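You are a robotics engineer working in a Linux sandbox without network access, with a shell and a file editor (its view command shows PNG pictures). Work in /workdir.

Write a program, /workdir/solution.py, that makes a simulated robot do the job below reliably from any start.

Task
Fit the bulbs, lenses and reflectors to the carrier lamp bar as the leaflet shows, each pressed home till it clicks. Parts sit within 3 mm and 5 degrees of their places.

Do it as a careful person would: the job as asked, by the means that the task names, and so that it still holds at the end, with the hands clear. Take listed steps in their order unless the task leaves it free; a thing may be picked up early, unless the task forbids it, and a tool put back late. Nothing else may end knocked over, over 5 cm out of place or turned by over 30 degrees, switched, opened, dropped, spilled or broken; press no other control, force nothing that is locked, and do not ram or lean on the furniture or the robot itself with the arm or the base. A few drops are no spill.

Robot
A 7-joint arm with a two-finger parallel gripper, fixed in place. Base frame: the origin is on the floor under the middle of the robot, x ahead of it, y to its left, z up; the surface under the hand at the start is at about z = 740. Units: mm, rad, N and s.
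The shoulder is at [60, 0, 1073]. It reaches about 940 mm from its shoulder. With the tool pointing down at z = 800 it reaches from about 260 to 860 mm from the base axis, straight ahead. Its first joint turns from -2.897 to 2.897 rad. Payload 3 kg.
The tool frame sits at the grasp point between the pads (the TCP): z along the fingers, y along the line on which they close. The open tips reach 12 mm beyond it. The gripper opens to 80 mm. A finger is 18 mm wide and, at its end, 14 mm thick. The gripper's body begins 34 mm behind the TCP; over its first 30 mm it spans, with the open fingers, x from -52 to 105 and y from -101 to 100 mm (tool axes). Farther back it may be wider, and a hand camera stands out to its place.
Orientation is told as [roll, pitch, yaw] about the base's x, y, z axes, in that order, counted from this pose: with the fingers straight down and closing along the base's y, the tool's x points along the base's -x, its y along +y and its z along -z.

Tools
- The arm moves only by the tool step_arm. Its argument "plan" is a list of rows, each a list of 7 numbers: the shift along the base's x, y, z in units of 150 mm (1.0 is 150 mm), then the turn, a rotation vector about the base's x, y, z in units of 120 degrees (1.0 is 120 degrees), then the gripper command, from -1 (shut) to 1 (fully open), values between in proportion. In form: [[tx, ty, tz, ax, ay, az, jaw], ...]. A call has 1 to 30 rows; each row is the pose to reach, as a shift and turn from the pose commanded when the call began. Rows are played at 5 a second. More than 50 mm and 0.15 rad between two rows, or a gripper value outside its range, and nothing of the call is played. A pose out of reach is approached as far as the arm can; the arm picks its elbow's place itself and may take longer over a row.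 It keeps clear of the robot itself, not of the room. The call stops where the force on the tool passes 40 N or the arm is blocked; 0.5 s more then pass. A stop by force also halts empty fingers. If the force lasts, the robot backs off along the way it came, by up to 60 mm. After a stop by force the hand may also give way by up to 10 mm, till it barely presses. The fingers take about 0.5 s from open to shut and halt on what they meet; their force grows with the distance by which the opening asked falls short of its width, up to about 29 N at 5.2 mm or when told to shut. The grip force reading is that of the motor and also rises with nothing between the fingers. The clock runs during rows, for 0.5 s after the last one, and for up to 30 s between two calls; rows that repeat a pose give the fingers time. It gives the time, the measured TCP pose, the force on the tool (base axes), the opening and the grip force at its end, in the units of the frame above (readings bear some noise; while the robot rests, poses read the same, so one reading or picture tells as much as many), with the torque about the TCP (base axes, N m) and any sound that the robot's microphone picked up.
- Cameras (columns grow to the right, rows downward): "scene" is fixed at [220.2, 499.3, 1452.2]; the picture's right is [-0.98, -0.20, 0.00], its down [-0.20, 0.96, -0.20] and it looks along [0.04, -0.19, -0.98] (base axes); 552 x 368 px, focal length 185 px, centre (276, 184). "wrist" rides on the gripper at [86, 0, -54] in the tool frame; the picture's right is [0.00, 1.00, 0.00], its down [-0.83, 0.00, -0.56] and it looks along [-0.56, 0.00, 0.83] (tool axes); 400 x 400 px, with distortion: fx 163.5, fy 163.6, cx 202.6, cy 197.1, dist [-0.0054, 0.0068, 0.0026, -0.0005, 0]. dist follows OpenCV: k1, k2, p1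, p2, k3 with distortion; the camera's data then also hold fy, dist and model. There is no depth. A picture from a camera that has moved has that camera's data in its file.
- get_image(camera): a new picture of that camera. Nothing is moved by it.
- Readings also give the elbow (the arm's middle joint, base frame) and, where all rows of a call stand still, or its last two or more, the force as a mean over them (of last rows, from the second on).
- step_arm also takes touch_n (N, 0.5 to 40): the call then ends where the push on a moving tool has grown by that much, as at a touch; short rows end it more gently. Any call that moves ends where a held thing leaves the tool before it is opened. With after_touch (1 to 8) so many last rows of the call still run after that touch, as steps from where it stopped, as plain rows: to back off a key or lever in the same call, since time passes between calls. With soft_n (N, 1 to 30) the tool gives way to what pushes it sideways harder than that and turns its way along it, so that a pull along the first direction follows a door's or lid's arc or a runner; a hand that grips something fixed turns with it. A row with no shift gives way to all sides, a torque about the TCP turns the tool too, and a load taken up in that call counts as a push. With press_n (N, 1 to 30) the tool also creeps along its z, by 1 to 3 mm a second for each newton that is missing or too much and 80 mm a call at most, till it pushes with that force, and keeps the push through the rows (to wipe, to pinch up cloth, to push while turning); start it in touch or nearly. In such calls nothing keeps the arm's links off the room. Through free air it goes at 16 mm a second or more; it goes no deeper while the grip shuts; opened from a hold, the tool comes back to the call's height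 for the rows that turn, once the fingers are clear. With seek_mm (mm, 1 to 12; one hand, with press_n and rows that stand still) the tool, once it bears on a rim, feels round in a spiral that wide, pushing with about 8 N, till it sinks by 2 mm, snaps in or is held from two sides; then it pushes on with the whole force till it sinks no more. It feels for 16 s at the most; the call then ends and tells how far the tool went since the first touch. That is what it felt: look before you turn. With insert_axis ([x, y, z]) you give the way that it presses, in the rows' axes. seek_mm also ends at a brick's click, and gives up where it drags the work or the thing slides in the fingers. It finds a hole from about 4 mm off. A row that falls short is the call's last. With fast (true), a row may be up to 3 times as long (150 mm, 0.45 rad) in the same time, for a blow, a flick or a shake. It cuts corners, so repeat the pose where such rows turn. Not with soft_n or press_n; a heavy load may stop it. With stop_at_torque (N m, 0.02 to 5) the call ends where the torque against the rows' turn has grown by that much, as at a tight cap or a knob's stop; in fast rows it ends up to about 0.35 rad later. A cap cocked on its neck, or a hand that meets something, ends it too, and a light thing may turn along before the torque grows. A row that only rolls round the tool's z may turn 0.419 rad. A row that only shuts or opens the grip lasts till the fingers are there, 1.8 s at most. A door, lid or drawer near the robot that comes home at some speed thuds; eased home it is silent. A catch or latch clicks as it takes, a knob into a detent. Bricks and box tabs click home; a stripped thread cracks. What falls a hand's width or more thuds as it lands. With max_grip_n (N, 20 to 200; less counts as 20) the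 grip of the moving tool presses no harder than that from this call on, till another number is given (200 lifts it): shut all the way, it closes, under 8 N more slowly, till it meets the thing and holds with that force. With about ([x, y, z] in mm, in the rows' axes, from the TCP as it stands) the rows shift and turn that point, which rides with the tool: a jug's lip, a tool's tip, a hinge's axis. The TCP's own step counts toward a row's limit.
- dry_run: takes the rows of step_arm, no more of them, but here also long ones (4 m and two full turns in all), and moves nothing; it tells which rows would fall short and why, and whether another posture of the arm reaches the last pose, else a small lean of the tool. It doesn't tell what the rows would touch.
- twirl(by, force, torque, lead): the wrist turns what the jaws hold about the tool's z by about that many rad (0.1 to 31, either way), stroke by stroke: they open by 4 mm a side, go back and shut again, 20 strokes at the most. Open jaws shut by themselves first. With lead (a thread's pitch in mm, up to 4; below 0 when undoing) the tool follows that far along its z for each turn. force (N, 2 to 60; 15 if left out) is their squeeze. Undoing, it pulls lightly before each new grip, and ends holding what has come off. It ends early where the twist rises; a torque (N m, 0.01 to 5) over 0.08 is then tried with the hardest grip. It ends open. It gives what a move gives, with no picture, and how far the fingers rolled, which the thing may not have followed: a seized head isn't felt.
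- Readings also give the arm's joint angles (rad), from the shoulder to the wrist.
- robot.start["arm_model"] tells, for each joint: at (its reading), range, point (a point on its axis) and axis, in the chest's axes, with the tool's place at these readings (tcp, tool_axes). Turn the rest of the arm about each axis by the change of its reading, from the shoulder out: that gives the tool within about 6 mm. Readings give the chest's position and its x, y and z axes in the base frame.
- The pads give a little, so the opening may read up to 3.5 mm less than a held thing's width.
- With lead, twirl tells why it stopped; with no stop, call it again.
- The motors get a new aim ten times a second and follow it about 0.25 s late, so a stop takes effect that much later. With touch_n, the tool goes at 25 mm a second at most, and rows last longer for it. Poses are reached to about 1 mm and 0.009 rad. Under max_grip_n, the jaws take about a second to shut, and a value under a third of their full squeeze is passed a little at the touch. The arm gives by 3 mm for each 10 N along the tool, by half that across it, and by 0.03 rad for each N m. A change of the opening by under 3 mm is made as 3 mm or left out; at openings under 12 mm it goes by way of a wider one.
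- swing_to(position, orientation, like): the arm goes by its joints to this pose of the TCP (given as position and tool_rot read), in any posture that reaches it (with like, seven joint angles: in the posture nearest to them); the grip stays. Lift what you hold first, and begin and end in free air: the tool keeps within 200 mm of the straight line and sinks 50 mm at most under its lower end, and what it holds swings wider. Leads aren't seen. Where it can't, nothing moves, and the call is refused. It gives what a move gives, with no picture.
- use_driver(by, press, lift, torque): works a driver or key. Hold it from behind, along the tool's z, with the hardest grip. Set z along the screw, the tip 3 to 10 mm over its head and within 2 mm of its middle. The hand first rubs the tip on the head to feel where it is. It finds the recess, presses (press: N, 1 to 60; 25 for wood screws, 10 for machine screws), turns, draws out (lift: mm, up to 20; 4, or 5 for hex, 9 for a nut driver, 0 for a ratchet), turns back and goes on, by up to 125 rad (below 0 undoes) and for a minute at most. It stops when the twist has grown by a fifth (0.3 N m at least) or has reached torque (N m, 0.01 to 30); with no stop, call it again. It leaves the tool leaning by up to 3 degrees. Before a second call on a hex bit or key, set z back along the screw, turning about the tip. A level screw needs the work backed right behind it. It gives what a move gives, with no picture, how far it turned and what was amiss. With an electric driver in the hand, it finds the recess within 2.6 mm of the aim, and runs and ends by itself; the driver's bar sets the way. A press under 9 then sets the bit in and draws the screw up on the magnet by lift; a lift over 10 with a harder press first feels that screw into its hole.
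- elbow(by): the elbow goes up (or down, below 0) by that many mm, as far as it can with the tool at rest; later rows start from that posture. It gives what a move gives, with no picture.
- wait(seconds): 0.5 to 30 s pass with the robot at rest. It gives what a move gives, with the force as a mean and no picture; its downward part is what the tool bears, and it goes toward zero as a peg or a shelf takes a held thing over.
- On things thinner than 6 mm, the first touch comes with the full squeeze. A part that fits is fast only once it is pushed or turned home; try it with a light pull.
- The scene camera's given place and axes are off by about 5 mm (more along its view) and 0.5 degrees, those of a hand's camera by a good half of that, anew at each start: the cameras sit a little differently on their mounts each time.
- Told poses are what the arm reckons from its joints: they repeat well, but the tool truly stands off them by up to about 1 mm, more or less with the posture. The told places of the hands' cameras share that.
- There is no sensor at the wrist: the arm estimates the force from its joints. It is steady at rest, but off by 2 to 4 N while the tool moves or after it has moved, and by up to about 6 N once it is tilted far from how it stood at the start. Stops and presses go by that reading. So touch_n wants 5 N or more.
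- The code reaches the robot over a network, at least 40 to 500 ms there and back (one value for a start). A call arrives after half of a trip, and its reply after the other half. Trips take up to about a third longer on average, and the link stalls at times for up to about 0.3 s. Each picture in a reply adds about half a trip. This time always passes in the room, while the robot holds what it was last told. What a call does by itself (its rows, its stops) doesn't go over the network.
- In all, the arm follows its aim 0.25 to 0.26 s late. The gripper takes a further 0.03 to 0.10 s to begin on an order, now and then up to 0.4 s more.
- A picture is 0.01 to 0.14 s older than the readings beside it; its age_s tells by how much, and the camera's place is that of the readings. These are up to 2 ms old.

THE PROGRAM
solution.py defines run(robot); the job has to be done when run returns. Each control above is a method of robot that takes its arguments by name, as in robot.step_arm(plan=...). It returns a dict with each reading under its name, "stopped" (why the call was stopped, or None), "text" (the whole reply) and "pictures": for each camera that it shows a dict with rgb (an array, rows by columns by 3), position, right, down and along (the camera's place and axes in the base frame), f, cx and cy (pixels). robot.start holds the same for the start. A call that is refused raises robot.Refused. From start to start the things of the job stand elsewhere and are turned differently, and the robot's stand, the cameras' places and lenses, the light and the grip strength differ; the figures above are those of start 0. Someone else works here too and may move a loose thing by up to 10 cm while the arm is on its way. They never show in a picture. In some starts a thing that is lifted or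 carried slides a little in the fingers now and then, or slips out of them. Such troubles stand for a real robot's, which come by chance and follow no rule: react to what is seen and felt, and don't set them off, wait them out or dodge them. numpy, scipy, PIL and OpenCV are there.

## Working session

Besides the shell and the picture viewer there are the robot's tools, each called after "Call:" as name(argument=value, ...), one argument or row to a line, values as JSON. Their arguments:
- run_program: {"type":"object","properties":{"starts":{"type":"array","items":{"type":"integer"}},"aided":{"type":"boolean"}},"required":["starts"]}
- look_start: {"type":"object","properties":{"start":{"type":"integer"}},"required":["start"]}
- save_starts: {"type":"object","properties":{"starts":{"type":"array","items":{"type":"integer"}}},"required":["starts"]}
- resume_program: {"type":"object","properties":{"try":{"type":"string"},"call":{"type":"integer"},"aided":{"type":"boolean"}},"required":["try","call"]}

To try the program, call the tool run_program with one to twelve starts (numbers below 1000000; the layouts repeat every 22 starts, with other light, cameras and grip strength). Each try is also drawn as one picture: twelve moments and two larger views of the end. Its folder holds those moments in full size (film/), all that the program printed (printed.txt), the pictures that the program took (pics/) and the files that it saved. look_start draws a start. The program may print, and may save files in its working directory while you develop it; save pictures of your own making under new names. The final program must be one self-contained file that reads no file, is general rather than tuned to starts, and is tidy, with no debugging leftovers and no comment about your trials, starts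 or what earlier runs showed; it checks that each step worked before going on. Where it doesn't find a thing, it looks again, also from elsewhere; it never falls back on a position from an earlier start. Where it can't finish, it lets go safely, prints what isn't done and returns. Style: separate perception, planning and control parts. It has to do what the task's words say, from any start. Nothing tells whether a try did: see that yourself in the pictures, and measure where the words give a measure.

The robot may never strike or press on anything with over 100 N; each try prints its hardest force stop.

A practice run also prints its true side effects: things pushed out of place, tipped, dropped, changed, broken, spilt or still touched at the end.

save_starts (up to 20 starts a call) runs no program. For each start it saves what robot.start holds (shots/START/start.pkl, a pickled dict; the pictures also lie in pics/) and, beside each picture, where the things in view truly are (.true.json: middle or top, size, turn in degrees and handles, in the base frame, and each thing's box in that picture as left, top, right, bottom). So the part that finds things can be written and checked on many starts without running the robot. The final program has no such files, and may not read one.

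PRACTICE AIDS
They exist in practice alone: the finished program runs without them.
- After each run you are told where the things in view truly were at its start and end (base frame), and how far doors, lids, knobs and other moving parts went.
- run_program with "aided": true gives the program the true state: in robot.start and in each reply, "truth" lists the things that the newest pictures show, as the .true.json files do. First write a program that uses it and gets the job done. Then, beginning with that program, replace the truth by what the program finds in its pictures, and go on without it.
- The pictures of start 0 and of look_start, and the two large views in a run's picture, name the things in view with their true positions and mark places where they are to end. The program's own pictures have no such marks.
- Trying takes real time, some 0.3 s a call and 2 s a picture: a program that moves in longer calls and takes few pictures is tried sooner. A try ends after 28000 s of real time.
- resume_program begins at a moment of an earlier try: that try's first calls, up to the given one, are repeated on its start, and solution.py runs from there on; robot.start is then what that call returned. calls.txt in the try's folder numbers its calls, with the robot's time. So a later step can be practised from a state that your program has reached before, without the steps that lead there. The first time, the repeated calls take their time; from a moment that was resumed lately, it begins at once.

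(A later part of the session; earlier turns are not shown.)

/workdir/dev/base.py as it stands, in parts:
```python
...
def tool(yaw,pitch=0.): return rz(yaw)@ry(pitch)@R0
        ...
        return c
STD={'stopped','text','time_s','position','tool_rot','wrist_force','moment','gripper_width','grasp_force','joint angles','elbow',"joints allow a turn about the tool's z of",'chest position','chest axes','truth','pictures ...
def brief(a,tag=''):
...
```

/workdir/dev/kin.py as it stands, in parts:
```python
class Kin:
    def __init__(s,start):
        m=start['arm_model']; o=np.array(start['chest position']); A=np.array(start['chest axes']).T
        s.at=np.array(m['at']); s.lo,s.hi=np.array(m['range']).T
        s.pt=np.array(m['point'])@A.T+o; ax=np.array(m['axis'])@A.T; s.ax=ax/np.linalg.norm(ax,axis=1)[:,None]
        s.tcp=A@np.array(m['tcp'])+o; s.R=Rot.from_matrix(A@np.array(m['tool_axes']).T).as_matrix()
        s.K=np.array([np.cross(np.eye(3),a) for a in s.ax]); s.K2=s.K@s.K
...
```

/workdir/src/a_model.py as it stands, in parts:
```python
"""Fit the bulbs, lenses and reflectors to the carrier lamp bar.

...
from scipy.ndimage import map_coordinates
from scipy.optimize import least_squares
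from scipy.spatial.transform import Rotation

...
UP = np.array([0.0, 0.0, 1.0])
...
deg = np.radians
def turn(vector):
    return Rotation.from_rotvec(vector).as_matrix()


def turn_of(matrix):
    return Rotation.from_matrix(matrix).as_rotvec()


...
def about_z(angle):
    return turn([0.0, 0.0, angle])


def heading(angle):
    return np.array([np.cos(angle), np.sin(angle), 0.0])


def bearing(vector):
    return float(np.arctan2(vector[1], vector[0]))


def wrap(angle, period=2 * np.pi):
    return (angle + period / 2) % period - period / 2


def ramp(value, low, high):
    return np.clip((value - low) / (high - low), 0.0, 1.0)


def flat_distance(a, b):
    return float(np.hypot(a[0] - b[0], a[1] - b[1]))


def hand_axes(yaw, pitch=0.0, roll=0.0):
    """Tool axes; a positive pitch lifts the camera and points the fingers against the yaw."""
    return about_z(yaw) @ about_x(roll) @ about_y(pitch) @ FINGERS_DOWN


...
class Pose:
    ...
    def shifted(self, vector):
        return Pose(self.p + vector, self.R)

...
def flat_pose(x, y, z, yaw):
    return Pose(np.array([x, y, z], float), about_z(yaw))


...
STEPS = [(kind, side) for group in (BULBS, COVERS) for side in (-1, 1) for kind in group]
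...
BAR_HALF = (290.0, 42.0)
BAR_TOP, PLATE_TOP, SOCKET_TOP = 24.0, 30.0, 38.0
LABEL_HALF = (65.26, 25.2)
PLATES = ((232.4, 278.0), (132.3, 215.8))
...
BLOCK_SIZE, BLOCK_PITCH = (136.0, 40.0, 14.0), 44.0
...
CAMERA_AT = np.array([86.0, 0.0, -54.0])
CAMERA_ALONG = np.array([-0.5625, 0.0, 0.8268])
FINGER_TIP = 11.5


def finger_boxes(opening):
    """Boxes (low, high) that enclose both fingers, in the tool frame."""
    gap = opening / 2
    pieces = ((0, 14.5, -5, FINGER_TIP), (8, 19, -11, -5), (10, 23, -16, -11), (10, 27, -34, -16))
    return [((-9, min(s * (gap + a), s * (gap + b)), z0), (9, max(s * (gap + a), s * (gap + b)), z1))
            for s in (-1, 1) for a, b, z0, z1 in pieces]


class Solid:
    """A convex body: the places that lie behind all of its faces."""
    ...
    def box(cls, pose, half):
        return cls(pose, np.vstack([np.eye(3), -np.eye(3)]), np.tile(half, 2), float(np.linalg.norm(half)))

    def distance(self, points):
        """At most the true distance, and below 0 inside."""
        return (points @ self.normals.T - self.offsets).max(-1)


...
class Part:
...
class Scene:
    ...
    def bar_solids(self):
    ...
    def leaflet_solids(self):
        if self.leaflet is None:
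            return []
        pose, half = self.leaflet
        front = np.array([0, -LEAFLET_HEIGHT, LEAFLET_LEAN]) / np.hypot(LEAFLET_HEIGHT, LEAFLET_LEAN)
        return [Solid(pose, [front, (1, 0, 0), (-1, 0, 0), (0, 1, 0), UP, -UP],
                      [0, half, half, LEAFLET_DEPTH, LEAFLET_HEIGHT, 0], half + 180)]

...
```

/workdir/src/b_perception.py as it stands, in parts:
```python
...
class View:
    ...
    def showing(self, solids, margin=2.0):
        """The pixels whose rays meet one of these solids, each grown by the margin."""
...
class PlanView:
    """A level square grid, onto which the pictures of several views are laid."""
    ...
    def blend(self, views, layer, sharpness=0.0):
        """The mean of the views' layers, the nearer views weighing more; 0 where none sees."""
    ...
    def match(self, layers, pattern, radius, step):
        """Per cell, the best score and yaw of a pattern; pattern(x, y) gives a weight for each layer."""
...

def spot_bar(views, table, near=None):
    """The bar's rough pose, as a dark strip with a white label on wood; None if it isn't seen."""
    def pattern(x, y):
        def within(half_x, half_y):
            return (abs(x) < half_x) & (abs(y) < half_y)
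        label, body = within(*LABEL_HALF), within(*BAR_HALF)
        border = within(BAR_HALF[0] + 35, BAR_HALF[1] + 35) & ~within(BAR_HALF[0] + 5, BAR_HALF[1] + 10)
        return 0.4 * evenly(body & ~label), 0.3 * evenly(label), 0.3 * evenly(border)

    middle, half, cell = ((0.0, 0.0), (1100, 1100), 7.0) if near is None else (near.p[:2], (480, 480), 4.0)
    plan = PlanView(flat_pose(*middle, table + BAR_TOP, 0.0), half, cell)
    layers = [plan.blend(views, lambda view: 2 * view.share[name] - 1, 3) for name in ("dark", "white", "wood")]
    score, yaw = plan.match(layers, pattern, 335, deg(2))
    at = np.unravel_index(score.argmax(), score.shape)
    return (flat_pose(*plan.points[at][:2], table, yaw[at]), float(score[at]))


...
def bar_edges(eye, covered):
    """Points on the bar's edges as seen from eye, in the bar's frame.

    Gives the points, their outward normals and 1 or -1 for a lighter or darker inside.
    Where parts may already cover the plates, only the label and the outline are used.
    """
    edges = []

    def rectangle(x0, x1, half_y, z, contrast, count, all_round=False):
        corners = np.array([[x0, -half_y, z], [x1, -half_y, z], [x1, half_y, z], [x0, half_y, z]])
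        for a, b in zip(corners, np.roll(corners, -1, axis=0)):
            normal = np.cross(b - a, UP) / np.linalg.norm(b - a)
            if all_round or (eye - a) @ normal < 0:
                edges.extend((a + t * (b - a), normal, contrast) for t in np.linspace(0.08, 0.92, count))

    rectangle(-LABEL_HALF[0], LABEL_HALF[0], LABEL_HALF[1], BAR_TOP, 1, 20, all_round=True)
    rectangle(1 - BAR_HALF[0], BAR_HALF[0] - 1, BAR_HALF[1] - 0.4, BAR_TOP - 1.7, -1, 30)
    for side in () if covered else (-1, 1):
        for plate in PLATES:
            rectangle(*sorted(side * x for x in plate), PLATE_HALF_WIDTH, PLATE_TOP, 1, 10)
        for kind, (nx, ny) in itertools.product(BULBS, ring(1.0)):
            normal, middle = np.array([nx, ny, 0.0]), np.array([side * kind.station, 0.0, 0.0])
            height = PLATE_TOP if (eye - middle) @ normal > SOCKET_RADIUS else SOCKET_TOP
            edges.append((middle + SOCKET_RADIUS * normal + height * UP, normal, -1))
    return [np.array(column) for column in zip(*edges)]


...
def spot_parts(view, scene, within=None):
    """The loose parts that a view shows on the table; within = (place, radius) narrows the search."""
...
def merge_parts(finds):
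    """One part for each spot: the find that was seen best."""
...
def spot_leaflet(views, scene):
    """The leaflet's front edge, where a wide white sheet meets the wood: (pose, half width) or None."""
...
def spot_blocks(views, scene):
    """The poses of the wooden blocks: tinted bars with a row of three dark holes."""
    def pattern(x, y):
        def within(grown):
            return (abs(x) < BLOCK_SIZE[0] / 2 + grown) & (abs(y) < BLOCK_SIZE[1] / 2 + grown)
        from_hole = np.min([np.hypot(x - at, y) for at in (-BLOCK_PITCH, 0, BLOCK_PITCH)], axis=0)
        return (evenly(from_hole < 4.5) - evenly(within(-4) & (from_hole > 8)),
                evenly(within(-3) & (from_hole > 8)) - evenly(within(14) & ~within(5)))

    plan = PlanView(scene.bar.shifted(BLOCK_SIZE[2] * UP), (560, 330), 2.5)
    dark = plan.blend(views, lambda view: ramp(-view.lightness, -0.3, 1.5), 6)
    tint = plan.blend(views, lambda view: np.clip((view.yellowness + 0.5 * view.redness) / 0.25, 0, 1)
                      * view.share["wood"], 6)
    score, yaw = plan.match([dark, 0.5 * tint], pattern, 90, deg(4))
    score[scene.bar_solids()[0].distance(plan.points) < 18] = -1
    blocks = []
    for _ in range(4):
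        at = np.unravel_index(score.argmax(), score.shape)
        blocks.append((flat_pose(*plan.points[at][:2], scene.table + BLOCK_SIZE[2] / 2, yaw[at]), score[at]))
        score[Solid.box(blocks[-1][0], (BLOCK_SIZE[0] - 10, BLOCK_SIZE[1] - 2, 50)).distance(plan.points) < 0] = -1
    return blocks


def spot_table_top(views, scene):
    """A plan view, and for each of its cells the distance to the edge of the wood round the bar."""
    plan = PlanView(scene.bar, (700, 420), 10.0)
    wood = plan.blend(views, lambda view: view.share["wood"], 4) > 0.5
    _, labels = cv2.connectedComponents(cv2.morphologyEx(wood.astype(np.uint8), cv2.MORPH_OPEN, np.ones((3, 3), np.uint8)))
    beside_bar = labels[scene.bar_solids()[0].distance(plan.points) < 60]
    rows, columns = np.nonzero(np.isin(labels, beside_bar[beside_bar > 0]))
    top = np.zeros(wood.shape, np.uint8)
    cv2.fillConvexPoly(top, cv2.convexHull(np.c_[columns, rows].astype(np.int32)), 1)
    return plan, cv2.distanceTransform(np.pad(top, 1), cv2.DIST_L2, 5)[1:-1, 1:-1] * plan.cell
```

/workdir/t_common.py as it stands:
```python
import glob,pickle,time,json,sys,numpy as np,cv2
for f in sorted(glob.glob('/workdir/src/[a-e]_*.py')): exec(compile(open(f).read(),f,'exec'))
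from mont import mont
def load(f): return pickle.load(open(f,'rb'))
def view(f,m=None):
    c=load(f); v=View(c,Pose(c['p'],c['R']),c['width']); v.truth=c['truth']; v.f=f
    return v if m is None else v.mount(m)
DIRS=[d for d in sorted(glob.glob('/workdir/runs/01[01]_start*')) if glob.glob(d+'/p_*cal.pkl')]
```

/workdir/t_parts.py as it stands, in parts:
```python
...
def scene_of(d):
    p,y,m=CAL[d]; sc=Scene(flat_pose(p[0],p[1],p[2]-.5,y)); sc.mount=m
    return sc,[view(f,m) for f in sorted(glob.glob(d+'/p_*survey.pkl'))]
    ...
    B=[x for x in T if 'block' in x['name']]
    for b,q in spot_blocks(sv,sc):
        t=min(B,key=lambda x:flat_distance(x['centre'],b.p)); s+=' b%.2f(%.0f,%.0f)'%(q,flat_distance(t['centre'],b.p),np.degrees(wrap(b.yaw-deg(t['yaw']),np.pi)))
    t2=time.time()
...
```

View /workdir/v/a.png

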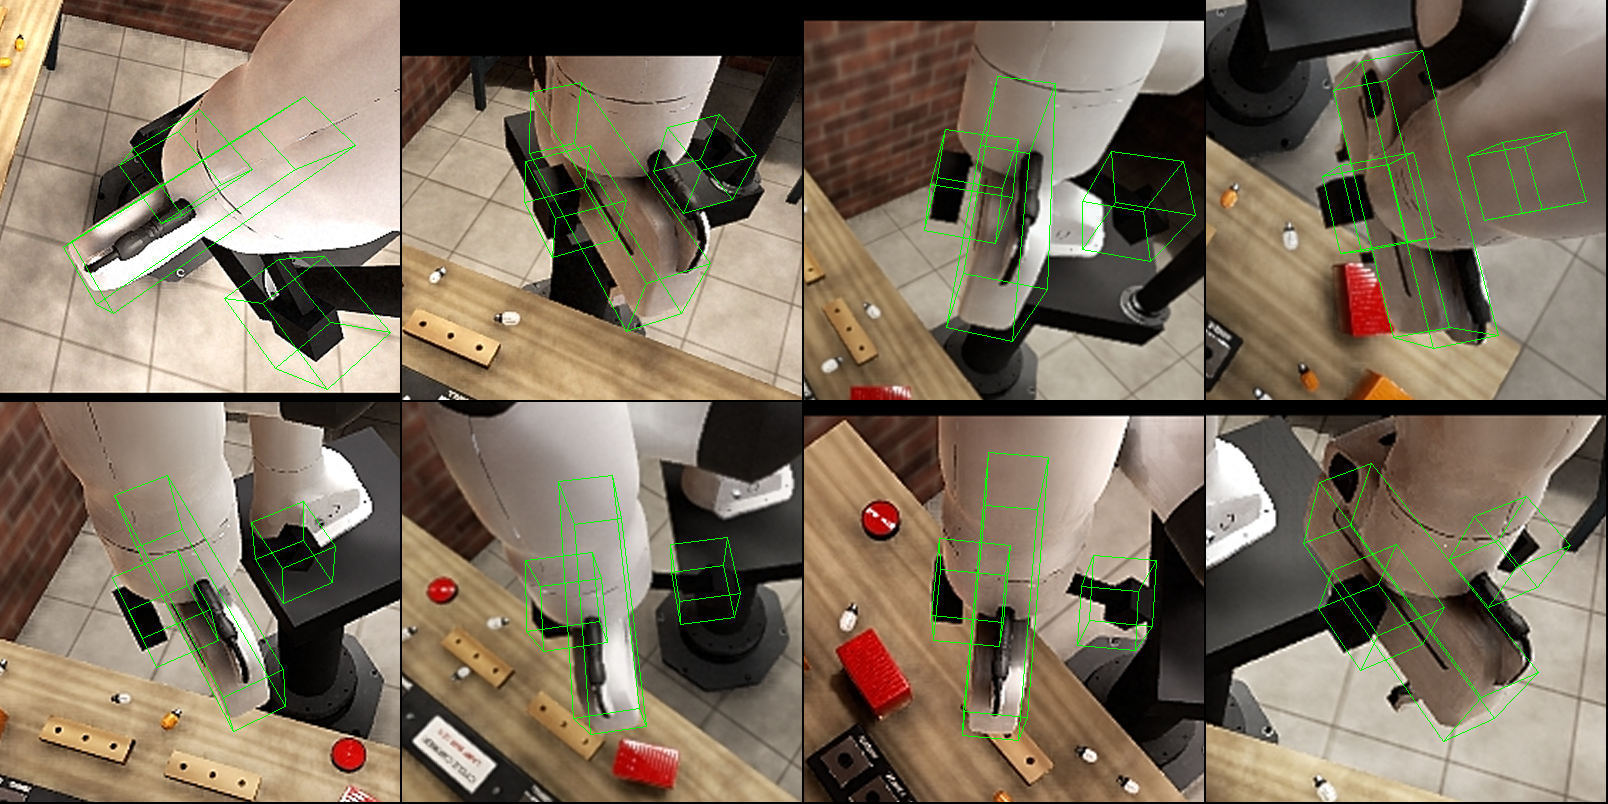

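```bash
cd /workdir && python - <<'E'
s=open('src/b_perception.py').read()
old=s[s.index('    plan = PlanView(scene.bar.shifted(BLOCK_SIZE[2] * UP)'):s.index('def spot_table_top')]
new='''    def on_table(view):
        return ~view.showing(scene.leaflet_solids() + scene.bar_solids()[:1], 1.0)

    plan = PlanView(scene.bar.shifted(BLOCK_SIZE[2] * UP), (560, 330), 2.5)
    dark = plan.blend(views, lambda view: ramp(-view.lightness, -0.3, 1.5) * on_table(view), 6)
    tint = plan.blend(views, lambda view: ramp(view.yellowness + 0.5 * view.redness, 0, 0.25) * view.share["wood"], 6)
    score, yaw = plan.match([dark, 0.5 * tint], pattern, 90, deg(4))
    blocks = []
    while score.max() > 0.5 and len(blocks) < 4:
        at = np.unravel_index(score.argmax(), score.shape)
        blocks.append(flat_pose(*plan.points[at][:2], scene.table + BLOCK_SIZE[2] / 2, yaw[at]))
        score[Solid.box(blocks[-1], (BLOCK_SIZE[0] - 10, BLOCK_SIZE[1] - 2, 50)).distance(plan.points) < 0] = 0
    return blocks


'''
s=s.replace(old,new)
s=s.replace("    return (flat_pose(*plan.points[at][:2], table, yaw[at]), float(score[at]))","    return flat_pose(*plan.points[at][:2], table, yaw[at]) if score[at] > least else None")
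s=s.replace("def spot_bar(views, table, near=None):","def spot_bar(views, table, least, near=None):")
open('src/b_perception.py','w').write(s)
s=open('src/a_model.py').read()
s=s.replace('''FINGER_TIP = 11.5
''','''FINGER_TIP, FINGER_HALF_WIDTH = 11.5, 9.0
BODY_BOXES = (((-24, -102, -100), (24, 102, -34)), ((-32, -50, -100), (32, 50, -42)),
              ((-53, -30, -88), (-24, 30, -46)), ((32, -20, -100), (66, 20, -72)),
              ((66, -24, -92), (96, 24, -49)), ((96, -24, -92), (106, 24, -58)))
''')
s=s.replace("BAR_TOP, PLATE_TOP, SOCKET_TOP = 24.0, 30.0, 38.0","BAR_TOP, PLATE_TOP, SOCKET_TOP = 24.0, 30.0, 38.0\nPRINT_RISE = 0.5            # the edges that show lie this much over those heights")
s=s.replace("from scipy.optimize import least_squares\n","")
open('src/a_model.py','w').write(s)
s=open('src/b_perception.py').read()
s=s.replace("    return [np.array(column) for column in zip(*edges)]","    points, normals, contrast = (np.array(column) for column in zip(*edges))\n    return points + PRINT_RISE * UP, normals, contrast")
open('src/b_perception.py','w').write(s)
s=open('t_parts.py').read()
s=s.replace("for b,q in spot_blocks(sv,sc):","for b in spot_blocks(sv,sc):").replace("' b%.2f(%.0f,%.0f)'%(q,","' b(%.0f,%.0f)'%(")
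open('t_parts.py','w').write(s)
E
cat > src/c_planning.py <<'E'


# ======================================================================================
# Planning
# ======================================================================================

class Kinematics:
    """The arm's model; every method takes many postures at once."""

    def __init__(self, start):
        model = start["arm_model"]
        chest = Pose(np.array(start["chest position"], float), np.array(start["chest axes"], float).T)
        self.at = np.array(model["at"], float)
        self.low, self.high = np.array(model["range"], float).T
        self.low[3] = max(self.low[3], 0.45)    # with a straighter elbow the reach shrinks again
        self.points = chest(model["point"])
        axes = np.array(model["axis"], float) @ chest.R.T
        self.axes = axes / np.linalg.norm(axes, axis=1)[:, None]
        self.tool = chest @ Pose(np.array(model["tcp"], float), turn(turn_of(np.array(model["tool_axes"], float).T)))
        self.shoulder = self.points[0]

    def forward(self, joints):
        """The tool's places and axes, and each joint's point and axis."""
        R, shift = np.tile(np.eye(3), (len(joints), 1, 1)), np.zeros((len(joints), 3))
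        points, axes = np.empty((2, len(joints), 7, 3))
        for j in range(7):
            points[:, j], axes[:, j] = R @ self.points[j] + shift, R @ self.axes[j]
            angle, cross = (joints[:, j] - self.at[j])[:, None, None], np.cross(np.eye(3), self.axes[j])
            R = R @ (np.eye(3) + np.sin(angle) * cross + (1 - np.cos(angle)) * (cross @ cross))
            shift = points[:, j] - R @ self.points[j]
        return R @ self.tool.p + shift, R @ self.tool.R, points, axes

    def pose(self, joints):
        p, R, _, _ = self.forward(joints[None])
        return Pose(p[0], R[0])

    def solve(self, p, R, seeds, rounds=40):
        """Postures near the seeds, drawn away from the joints' ends, and whether each reaches its pose."""
        joints = seeds.copy()
        middle, half = (self.low + self.high) / 2, (self.high - self.low) / 2
        for k in range(rounds):
            at, facing, points, axes = self.forward(joints)
            miss = np.c_[(p - at) / 300, turn_of(R @ facing.transpose(0, 2, 1))]
            slopes = np.concatenate([np.cross(axes, at[:, None] - points) / 300, axes], axis=2)
            inverse = slopes @ np.linalg.inv(slopes.transpose(0, 2, 1) @ slopes + 1e-3 * np.eye(6))
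            spread = (joints - middle) / half
            ease = -0.15 * (3 * spread ** 7 + spread * [0, 0, 1.5, 0, 0.1, 0, 0]) * (k < rounds - 8)
            step = ease + (inverse @ (miss - (ease[:, None] @ slopes)[:, 0])[..., None])[..., 0]
            step /= np.maximum(1, abs(step).max(1) / 0.35)[:, None]
            joints = np.clip(joints + step, self.low + 0.1, self.high - 0.1)
        return joints, np.linalg.norm(miss, axis=1) < 0.003

    def seeds(self, p, R, wrist):
        """First guesses with the elbow up and the wrist's two bending joints as given."""
        joints = np.tile([0.0, 0.7, 0.0, 1.9, *wrist, 0.0], (len(p), 1))
        joints[:, 0] = np.arctan2(p[:, 1] - self.shoulder[1], p[:, 0] - self.shoulder[0])
        left = self.forward(joints)[1].transpose(0, 2, 1) @ R
        middle = (self.low[6] + self.high[6]) / 2
        joints[:, 6] = middle + wrap(np.arctan2(left[:, 1, 0] - left[:, 0, 1], left[:, 0, 0] + left[:, 1, 1]) - middle)
        return joints

    def strain(self, joints):
        """A cost for postures near the joints' ends, with the elbow swung out or the wrist turned over."""
        margin = np.minimum(joints - self.low, self.high - joints)
        return 12 * np.square(np.maximum(0.45 - margin, 0)).sum(1) + 0.4 * abs(joints[:, 2]) + 0.1 * abs(joints[:, 4])


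def box_skin(low, high, spacing=7.0):
    """Points on the faces of a box."""
    lines = [np.linspace(a, b, int(np.ceil((b - a) / spacing)) + 1) for a, b in zip(low, high)]
    points = np.array(list(itertools.product(*lines)))
    return points[np.any(np.isclose(points, low) | np.isclose(points, high), axis=1)]


BODY_SKIN = np.vstack([box_skin(*box) for box in BODY_BOXES])
FINGER_SKIN = np.vstack([box_skin(*box, 5.0) for box in finger_boxes(0.0)])


def finger_skin(opening):
    half = len(FINGER_SKIN) // 2
    return FINGER_SKIN + np.repeat([[0, -opening / 2, 0], [0, opening / 2, 0]], half, axis=0)


def clearance(points, solids, limit=30.0):
    """The least distance from the points to the solids, up to the limit."""
    low, high = points.min(0), points.max(0)
    least = limit
    for solid in solids:
        if np.linalg.norm(solid.middle - np.clip(solid.middle, low, high)) < solid.radius + limit:
            least = min(least, float((solid.normals @ points.T - solid.offsets[:, None]).max(0).min()))
    return least


@dataclass(frozen=True, eq=False)
class Load:
    """A part in the hand."""
    kind: Kind
    pose: Pose      # in the tool frame
    width: float    # between the pads

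    def skin(self):
        half = np.array(self.kind.size) / 2
        return self.pose(box_skin(-half, half, 10.0))


@dataclass(frozen=True, eq=False)
class Reach:
    """A pose of the hand for some work, and the way to it: down from a hover pose."""
    pose: Pose
    opening: float
    cost: float
    load: Load = None           # what the hand will hold, or holds
    hover: Pose = None
    posture: np.ndarray = None  # at the hover pose


class Planner:
    """Chooses grasps, views and routes that the arm reaches without touching anything."""

    GAP = 3.0           # least distance from the hand to a thing
    CRUISE = 64.0       # least height over the table on the way, so that a lens passes under

    def __init__(self, kinematics, scene):
        self.kinematics, self.scene = kinematics, scene

    # ---- Clearance and reach ----

    def room(self, pose, opening, solids):
        """The hand's clearance at work; the fingertips alone may come close to what lies under them."""
        body, fingers = pose(BODY_SKIN), pose(finger_skin(opening))
        if fingers[:, 2].min() < self.scene.table + 0.9:
            return -1.0
        return min(clearance(body, solids, 14.0), body[:, 2].min() - self.scene.table - 1.0,
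                   clearance(fingers + 2.5 * UP, solids, 14.0))

    def arm_room(self, joints):
        """The clearance of wrist and forearm from the leaflet and from things as high as a fitted lens."""
        p, R, points, _ = self.kinematics.forward(joints)
        balls = [(p - R[:, :, 2] * back, radius) for back, radius in ((130, 50), (180, 55), (240, 58))]
        balls += [(points[:, 4] + t * (points[:, 3] - points[:, 4]), radius)
                  for t, radius in ((0, 70), (0.25, 90), (0.6, 75), (1, 80))]
        room = np.min([middle[:, 2] - radius - self.scene.table - 55 for middle, radius in balls], axis=0)
        for solid, (middle, radius) in itertools.product(self.scene.leaflet_solids(), balls):
            room = np.minimum(room, solid.distance(middle) - radius)
        return room

    def hover_over(self, pose, skin):
        """The lowest pose straight above from which the hand can travel."""
        points, solids = pose(skin), self.scene.solids()
        rise = max(0.0, self.scene.table + self.CRUISE + 4 - points[:, 2].min())
        while rise < 160 and clearance(points + rise * UP, solids) < 18:
            rise += 8
        return pose.shifted(rise * UP)

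    def hand_skin(self, opening, load=None):
        return np.vstack([BODY_SKIN, finger_skin(opening)] + ([load.skin()] if load else []))

    def postures(self, poses, now):
        """For each pose the best posture and its cost, which is infinite where there is none."""
        p, R = np.array([pose.p for pose in poses]), np.array([pose.R for pose in poses])
        seeds = [self.kinematics.seeds(p, R, wrist) for wrist in ((0, 0.8), (1.7, 0.7), (-1.7, 0.7), (0, -0.3))]
        seeds.append(np.tile(now, (len(p), 1)))
        joints, reached = self.kinematics.solve(np.tile(p, (len(seeds), 1)), np.tile(R, (len(seeds), 1, 1)), np.vstack(seeds))
        cost = self.kinematics.strain(joints) + 0.25 * np.linalg.norm(joints - now, axis=1)
        cost = np.where(reached & (self.arm_room(joints) > 5), cost, np.inf).reshape(len(seeds), -1)
        return joints.reshape(len(seeds), -1, 7)[cost.argmin(0), np.arange(len(p))], cost.min(0)

    def choose(self, options, now, solids, accept=None, batch=40):
        """The best of these reaches that is clear and within reach, with its hover pose; or None."""
        clear = (replace(option, cost=option.cost + 0.15 * (14 - room))
                 for option in sorted(options, key=lambda option: option.cost)
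                 if (room := self.room(option.pose, option.opening, solids)) >= self.GAP)
        while some := list(itertools.islice(clear, batch)):
            joints, costs = self.postures([option.pose for option in some], now)
            for i in np.argsort(costs + [option.cost for option in some])[:np.isfinite(costs).sum()]:
                hover = self.hover_over(some[i].pose, self.hand_skin(some[i].opening, some[i].load))
                posture, reached = self.kinematics.solve(hover.p[None], hover.R[None], joints[i][None], 16)
                reach = replace(some[i], hover=hover, posture=posture[0])
                if reached[0] and (accept is None or accept(reach)):
                    return reach
        return None

    # ---- Routes ----

    def route(self, start, goal, opening, load):
        """Postures to swing through from start to goal, or None."""
        skin, solids = self.hand_skin(opening, load)[::2], self.scene.solids()

        def rooms(joints):
            p, R, _, _ = self.kinematics.forward(joints)
            clouds = [skin @ facing.T + at for at, facing in zip(p, R)]
            return np.minimum(self.arm_room(joints) + 10, [
                min(clearance(cloud, solids), cloud[:, 2].min() - self.scene.table - self.CRUISE + 15) for cloud in clouds])

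        def passable(a, b):
            joints = np.linspace(a, b, int(abs(b - a).max() / 0.05) + 3)
            p = self.kinematics.forward(joints)[0]
            strays = np.linalg.norm(p - np.linspace(p[0], p[-1], len(p)), axis=1).max()
            sinks = min(p[0, 2], p[-1, 2]) - p[:, 2].min()
            return strays < 130 and sinks < 35 and rooms(joints).min() >= need

        def between(a, b, depth):
            if passable(a, b):
                return [b]
            if depth == 0:
                return None
            ends = self.kinematics.forward(np.array([a, b]))[0] - self.kinematics.shoulder
            middle = (a + b) / 2
            azimuth = bearing(ends[0]) + wrap(bearing(ends[1]) - bearing(ends[0])) / 2
            radius, height = np.hypot(ends[:, 0], ends[:, 1]).mean(), ends[:, 2].max()
            places = np.array([self.kinematics.shoulder + max(radius - pull, 420) * heading(azimuth) + (height + rise) * UP
                               for rise, pull in ((15, 0), (50, 30), (100, 70), (170, 140))])
            vias, _ = self.kinematics.solve(places, self.kinematics.pose(middle).R[None], np.tile(middle, (len(places), 1)), 20)
            for via in vias[rooms(vias) >= need]:
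                first = between(a, via, depth - 1)
                second = first and between(via, b, depth - 1)
                if second:
                    return first + second
            return None

        need = min(13.0, rooms(np.array([start, goal])).min() - 3)
        return next(filter(None, (between(start, goal, depth) for depth in range(4))), None)

    # ---- Views ----

    def outward(self, point):
        return bearing(point - self.kinematics.shoulder)

    def view(self, options, now):
        """The best of these (camera place, tool axes, cost) as a reach, or None."""
        skin, solids = self.hand_skin(80.0), self.scene.solids()

        def free(pose):
            points = pose(skin)
            return clearance(points, solids) > 20 and points[:, 2].min() > self.scene.table + self.CRUISE + 4

        reaches = [Reach(Pose(eye - R @ CAMERA_AT, R), 80.0, cost) for eye, R, cost in options]
        return self.choose(reaches, now, solids, accept=lambda reach: free(reach.pose))

    def view_from_above(self, point, now, height=165.0):
        """A view of this place, from as nearly straight above as the arm can."""
        out, options = self.outward(point), []
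        for back, higher, swing, tip in itertools.product((0, 50, 110, 190), (0, 60), range(-150, 151, 30), (20, 8)):
            eye = np.array([*point[:2], self.scene.table + height + higher]) - back * heading(out)
            slant = np.arctan2(back, height + higher)
            pitch = deg(tip + 8) - slant * np.cos(deg(swing))
            R = hand_axes(out + deg(swing), pitch, -slant * np.sin(deg(swing)) * 0.5)
            options.append((eye, R, back / 25 + higher / 40 + abs(swing) / 400))
        return self.view(options, now)

    def view_at(self, point, yaw, pitch, distance, now):
        """A view with this place in the middle of the picture, from about this direction."""
        options = []
        for swing, tip, farther in itertools.product((0, -15, 15, -30, 30), (0, -8, 8, -16), (0, 40, 90)):
            R = hand_axes(yaw + deg(swing), pitch + deg(tip))
            options.append((point - R @ CAMERA_ALONG * (distance + farther), R, abs(swing) / 8 + abs(tip) / 4 + farther / 20))
        return self.view(options, now)

    # ---- Grasps ----

    def grasp(self, part, facing, along, height, width, cost, play):
        """A grasp with the TCP so far along the part and so high, or as low as the fingertips allow."""
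        depth = -(FINGER_SKIN @ facing[2]).min()
        pose = Pose(np.array([*part.pose([along, 0, 0])[:2], self.scene.table + max(height, depth + 1.5)]), facing)
        return Reach(pose, min(80.0, width + play), cost, Load(part.kind, pose.inverse() @ part.pose, width))

    def fitting_grasps(self, part):
        """Grasps from which the part can be fitted."""
        kind, yaw = part.kind, part.pose.yaw
        if kind.family == "bulb":
            # The hand leans over the glass, so that a quarter turn stands the bulb on its stem.
            along = (kind.shell[:, 0].min() + kind.shell[:, 0].max()) / 2 + 1
            return [self.grasp(part, hand_axes(yaw, deg(pitch)), along, kind.size[2] / 2 + 7, kind.size[1],
                               abs(pitch - 49) / 6 + (18 - play) / 8, play)
                    for pitch, play in itertools.product((49, 45, 41), (18, 11))]
        if kind.family == "lens":
            return [self.grasp(part, hand_axes(yaw + swing, deg(pitch)), 0, height, kind.size[1],
                               abs(pitch) / 10 + (height - 36) / 20 + (24 - play) / 10, play)
                    for swing, pitch, height, play in itertools.product((0, np.pi), (0, -12, 12), (36, 45), (24, 12))]
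        return [self.grasp(part, hand_axes(deg(swing)), 0, 13.5, kind.size[1], (20 - play) / 10, play)
                for swing, play in itertools.product(range(0, 360, 15), (20, 10))]

    def moving_grasps(self, part):
        """Grasps that serve to lay the part elsewhere."""
        kind, yaw = part.kind, part.pose.yaw
        length, width, height = kind.size
        pitches = (0, -10, 10, -20, 20, -30, 30, 40, 48)
        if kind.family == "reflector":
            return [self.grasp(part, hand_axes(deg(swing), deg(pitch)), 0, 0, width, abs(pitch) / 20, 14)
                    for swing, pitch in itertools.product(range(0, 360, 15), pitches)]
        if kind.family == "bulb":
            ways = [(swing + askew, 5, width, abs(askew) / 12, play + abs(askew) * 0.4)
                    for swing in (0, 180) for askew in (0, -20, 20) for play in (14, 9)]
            ways += [(swing, 0, length, 2.5, 12) for swing in (90, 270)]
            heights = (0, height / 2 + 8)
        else:
            inset = length / 2 - 18
            ways = [(swing + askew, along, width, abs(askew) / 8 + abs(along) / 30, 26 if askew else 18)
                    for swing in ((0, 90, 180, 270) if length == width else (0, 180))
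                    for askew in (0, -20, 20) for along in ((0,) if length == width else (0, -inset, inset))]
            heights = (36, 44)
        return [self.grasp(part, hand_axes(yaw + deg(swing), deg(pitch)), along, z, span,
                           cost + abs(pitch) / 20 + z / 40 - play / 30, play)
                for (swing, along, span, cost, play), pitch, z in itertools.product(ways, pitches, heights)]

    def pick(self, part, grasps, now, without=(), accept=None):
        """The best of these grasps, or None."""
        def spares_part(grasp):
            return clearance(grasp.pose(BODY_SKIN), [part.solid()]) > 2 and (accept is None or accept(grasp))
        return self.choose(grasps, now, self.scene.solids(without=(part, *without)), spares_part)

    # ---- Placings ----

    def fitting(self, load, side, now, without=()):
        """The reach that puts a held part in its place on the bar, or None."""
        place = self.scene.place(load.kind, side)
        swings = (0, 180) if load.kind.family == "lens" else range(0, 360, 10)
        options = [Reach(Pose(place.p, about_z(deg(swing)) @ place.R) @ load.pose.inverse(), load.width + 8, 0.0, load)
                   for swing in swings]
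        return self.choose(options, now, self.scene.solids(without))

    def laying(self, load, now, near, avoid=None, without=()):
        """The reach that lays a held part on a free spot from which it can be fitted, or None.

        With avoid, the part is cleared away instead: well off that place and off the bar.
        """
        kind, solids = load.kind, self.scene.solids(without)
        plan, inside = self.scene.top
        spots = plan.points[::2, ::2][inside[::2, ::2] > kind.size[0] / 2 + 30] + kind.size[2] / 2 * UP
        radius = np.hypot(*(spots - self.kinematics.shoulder)[:, :2].T)
        free = np.min([solid.distance(spots) for solid in solids], axis=0) - kind.size[0] / 2
        cost = np.linalg.norm(spots - near, axis=1) / 150 + abs(radius - 580) / 120 - np.minimum(free, 70) / 25
        usable = (free > 18) & (radius > 400) & (radius < 740)
        if avoid is not None:
            usable &= (np.linalg.norm(spots - avoid, axis=1) > 190) & (self.scene.bar_solids()[0].distance(spots) > 90)
        parts = {}
        for i in np.flatnonzero(usable)[np.argsort(cost[usable])[:150]]:
            for swing in range(-135, 136, 45):
                part = Part(kind, Pose(spots[i], about_z(self.outward(spots[i]) + deg(swing))))
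                parts[Reach(part.pose @ load.pose.inverse(), load.width + 12, cost[i], load)] = part

        def handy(part):
            grasp = self.fitting_grasps(part)[0]
            return self.room(grasp.pose, grasp.opening, solids) > 10

        def ready(reach):
            part = Part(kind, reach.pose @ load.pose)
            return avoid is not None or self.pick(part, self.fitting_grasps(part), reach.posture, without) is not None

        options = [reach for reach, part in parts.items() if kind.family != "bulb" or handy(part)]
        return self.choose(options, now, solids, ready)
E
cat > t_plan.py <<'E'
from t_parts import *
from lay import things
st=load('shots/0/start.pkl'); kin=Kinematics(st); now=np.array(st['joint angles'])
for d in DIRS[int(sys.argv[1]):int(sys.argv[2])]:
    sc,sv=scene_of(d); sc.leaflet=spot_leaflet(sv,sc); sc.blocks=spot_blocks(sv,sc); sc.top=spot_table_top(sv,sc)
    sc.loose=[p for p in merge_parts([p for v in sv for p in spot_parts(v,sc)]) if p.quality>.6]; pl=Planner(kin,sc); s=d[-7:]+' B%d'%len(sc.blocks)
    for kind,side in STEPS:
        P=[p for p in sc.loose if p.kind is kind]
        if not P: s+=' none'; sc.fitted.append((kind,side)); continue
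        p=min(P,key=lambda p:flat_distance(p.pose.p,sc.place(kind,side).p)); t=time.time()
        v=pl.view_from_above(p.pose.p,now); s+=' | '+kind.name[0]+kind.name.split()[-1][0]+(' v%.1f'%v.cost if v else ' NOVIEW')
        q=v.posture if v else now
        r0=pl.route(now,q,80,None)
        g=pl.pick(p,pl.fitting_grasps(p),q,accept=lambda g:pl.fitting(g.load,side,g.posture,(p,)))
        if g:
            f=pl.fitting(g.load,side,g.posture,(p,)); sc.loose.remove(p); r=pl.route(g.posture,f.posture,g.load.width,g.load); s+=' D r%s,%s'%(r0 and len(r0),r and len(r)); now=f.posture
        else:
            g=pl.pick(p,pl.moving_grasps(p),q); sc.loose.remove(p)
            if g is None: s+=' NOGRASP r%.0f'%flat_distance(p.pose.p,kin.shoulder)
            else:
                l=pl.laying(g.load,g.posture,p.pose.p); s+=' M%.1f '%g.cost+('%.0f'%flat_distance(l.pose.p,p.pose.p) if l else 'NOLAY')
        s+=' %.0fs'%(time.time()-t); sc.fitted.append((kind,side))
    print(s,flush=True)
E
(timeout 550 python t_plan.py 0 7 > v/p0.txt 2>&1 &  timeout 550 python t_plan.py 7 15 > v/p1.txt 2>&1; wait); cat v/p0.txt v/p1.txt
```

```text
_start0 B2 | ab v0.1 M1.3 NOLAY 1s | lb v0.0 M-0.5 NOLAY 1s | sb v0.0 M2.1 NOLAY 1s | ab v0.1 M-0.1 NOLAY 1s | lb v0.2 M2.5 NOLAY 1s | sb v0.2 M0.5 NOLAY 1s | al v0.4 M3.0 292 1s | rl v0.1 D r2,2 0s | rr v0.3 D r1,2 0s none | rl v0.2 D r2,2 0s | rr v0.0 D r1,2 0s
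_start1 B2 | ab v0.0 D r1,2 0s | lb v0.0 M-0.5 NOLAY 1s | sb v0.0 M-0.5 NOLAY 1s | ab v0.0 M-0.5 NOLAY 1s | lb v0.0 D r2,2 0s | sb v0.0 M2.3 NOLAY 2s | al v0.2 D r2,1 1s | rl v0.0 D r1,2 1s | rr v0.1 D r2,2 1s | al v0.2 D r2,1 0s | rl v0.0 D r2,2 0s | rr v0.4 M1.5 292 1s
_start3 B2 | ab v0.2 M4.4 NOLAY 1s | lb v0.0 M-0.2 NOLAY 1s | sb v1.8 M0.6 NOLAY 1s | ab v0.1 D r1,2 1s | lb v0.0 M-0.0 NOLAY 1s | sb v0.0 NOGRASP r609 0s | al v0.1 D r2,1 0s | rl v0.0 D r2,2 0s | rr v0.4 M1.5 252 1s | al v0.3 D r1,2 0s | rl v1.8 NOGRASP r852 1s | rr v0.0 D r1,2 0s
_start5 B2 | ab v0.2 M3.5 NOLAY 1s | lb v0.0 D r1,3 0s | sb v0.0 M-0.5 NOLAY 1s | ab v0.0 M5.2 NOLAY 1s | lb v0.2 M-0.5 NOLAY 1s | sb v0.2 M3.6 NOLAY 1s | al v0.2 D r2,1 0s | rl v0.0 D r1,2 0s | rr v0.2 D r1,2 0s | al v0.3 D r2,1 0s | rl v0.1 D r1,2 1s | rr v1.9 M2.5 337 1s
_start6 B2 | ab v0.0 D r1,2 0s | lb v0.3 M0.7 NOLAY 1s | sb v0.2 M-0.5 NOLAY 1s | ab v0.0 D r2,2 0s | lb v0.2 M-0.5 NOLAY 1s | sb v0.0 M-0.5 NOLAY 2s | al v0.1 D r2,1 1s | rl v0.2 D r1,2 1s | rr v0.3 M0.5 214 1s | al v0.2 D r1,1 0s | rl v0.0 D r1,2 0s | rr v0.3 M1.3 239 1s
start10 B2 | ab v0.0 M-0.5 NOLAY 1s | lb v0.3 M3.6 NOLAY 1s | sb v0.2 M3.2 NOLAY 1s | ab v0.4 M3.5 NOLAY 1s | lb v0.0 M0.8 NOLAY 1s | sb v0.3 M1.0 NOLAY 1s | al v0.2 D r1,1 0s | rl v0.0 D r2,2 0s | rr v0.0 D r2,2 0s | al v0.4 M5.4 339 1s | rl v0.0 D r1,1 0s | rr v0.2 D r1,2 0s
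start11 B3 | ab v0.2 M-0.0 NOLAY 2s | lb v0.0 D r1,2 1s | sb v0.2 M-0.5 NOLAY 1s | ab v0.0 D r2,2 0s | lb v0.0 D r2,2 0s | sb v0.0 D r2,2 0s | al v0.0 D r2,2 0s | rl v0.0 D r2,2 0s | rr v0.2 D r1,2 0s | al v0.2 M0.3 277 0s | rl v0.2 D r2,2 0s | rr v0.4 M2.8 276 1s
start12 B2 | ab v0.3 M-0.5 NOLAY 1s | lb v0.3 NOGRASP r854 0s | sb v0.2 M1.1 NOLAY 1s | ab v0.0 M-0.5 NOLAY 1s | lb v0.0 M0.0 NOLAY 1s | sb v0.0 M-0.5 NOLAY 1s | al v0.2 D r1,1 0s | rl v0.1 D r2,2 0s | rr v0.0 D r2,2 0s | al v0.3 D r1,1 0s | rl v0.4 M1.8 360 0s | rr v0.1 D r1,2 0s
start13 B2 | ab v0.0 D r1,2 1s | lb v0.0 M1.5 NOLAY 1s | sb v0.1 M0.3 NOLAY 1s | ab v0.0 D r2,2 0s | lb v0.2 D r2,2 0s | sb v0.0 D r2,2 0s | al v0.3 D r2,1 0s | rl v0.2 D r1,2 0s | rr v0.0 D r2,2 0s | al v0.3 D r2,1 0s | rl v0.4 NOGRASP r887 1s | rr v1.8 M2.0 288 0s
start14 B2 | ab v0.0 M0.4 NOLAY 1s | lb v0.0 M3.1 NOLAY 1s | sb v0.1 M0.9 NOLAY 2s | ab v0.0 D r1,2 0s | lb v0.2 M-0.5 NOLAY 1s | sb v0.0 M-0.5 NOLAY 1s | al v0.1 D r2,2 0s | rl v0.0 D r1,2 0s | rr v0.3 M0.5 257 1s none | rl v0.3 D r2,2 0s | rr v0.4 D r2,2 0s
start17 B2 | ab v0.0 M-0.5 NOLAY 1s | lb v0.0 M3.2 NOLAY 2s | sb v0.0 M-0.5 NOLAY 2s | ab v0.0 D r1,2 0s | lb v0.0 M3.0 NOLAY 1s none | al v0.3 D r2,1 0s | rl v0.1 D r1,2 0s | rr v0.1 D r2,2 0s | al v0.0 D r1,1 0s | rl v0.1 D r1,2 0s | rr v0.4 M1.5 156 1s
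start18 B2 | ab v0.0 M-0.5 NOLAY 1s | lb v0.0 M2.8 NOLAY 2s | sb v0.3 M1.5 NOLAY 2s | ab v0.0 D r1,2 0s | lb v0.0 D r2,2 0s | sb v0.0 D r1,2 0s | al v0.0 D r2,1 0s | rl v0.4 M1.8 275 0s | rr v0.3 D r1,2 0s | al v0.2 D r1,1 0s | rl v0.0 D r2,2 0s | rr v0.1 D r1,2 0s
_start4 B2 | ab v0.3 M2.1 NOLAY 1s | lb v0.1 M0.1 NOLAY 1s | sb v0.0 D r1,2 0s | ab v0.0 M2.8 NOLAY 1s | lb v0.0 D r2,2 0s | sb v0.2 M0.5 NOLAY 1s | al v0.0 D r2,1 0s | rl v0.0 D r2,2 0s | rr v0.2 D r1,3 0s | al v0.1 D r2,1 0s | rl v0.1 D r1,2 0s | rr v0.3 D r1,2 0s
_start7 B2 | ab v0.0 M-0.2 NOLAY 1s | lb v0.0 M2.4 NOLAY 1s | sb v0.3 M0.8 NOLAY 1s | ab v0.0 M1.0 NOLAY 1s | lb v0.3 M1.3 NOLAY 1s | sb v0.0 M3.1 NOLAY 1s | al v0.3 D r2,1 0s | rl v0.0 D r1,2 0s | rr v0.3 D r1,1 0s | al v0.1 D r1,1 0s | rl v0.0 D r1,2 0s | rr v0.2 D r1,2 0s
_start8 B3 | ab v0.2 M-0.5 NOLAY 1s | lb v0.2 M1.9 NOLAY 1s | sb v0.2 M-0.5 NOLAY 1s | ab v0.2 D r2,2 0s | lb v0.4 M-0.2 NOLAY 1s | sb v0.0 M-0.1 NOLAY 1s | al v0.3 D r2,1 0s | rl v0.0 D r1,2 0s | rr v0.2 D r1,2 0s | al v0.2 D r2,1 0s | rl v0.0 D r2,2 0s | rr v0.0 D r2,2 0s
```

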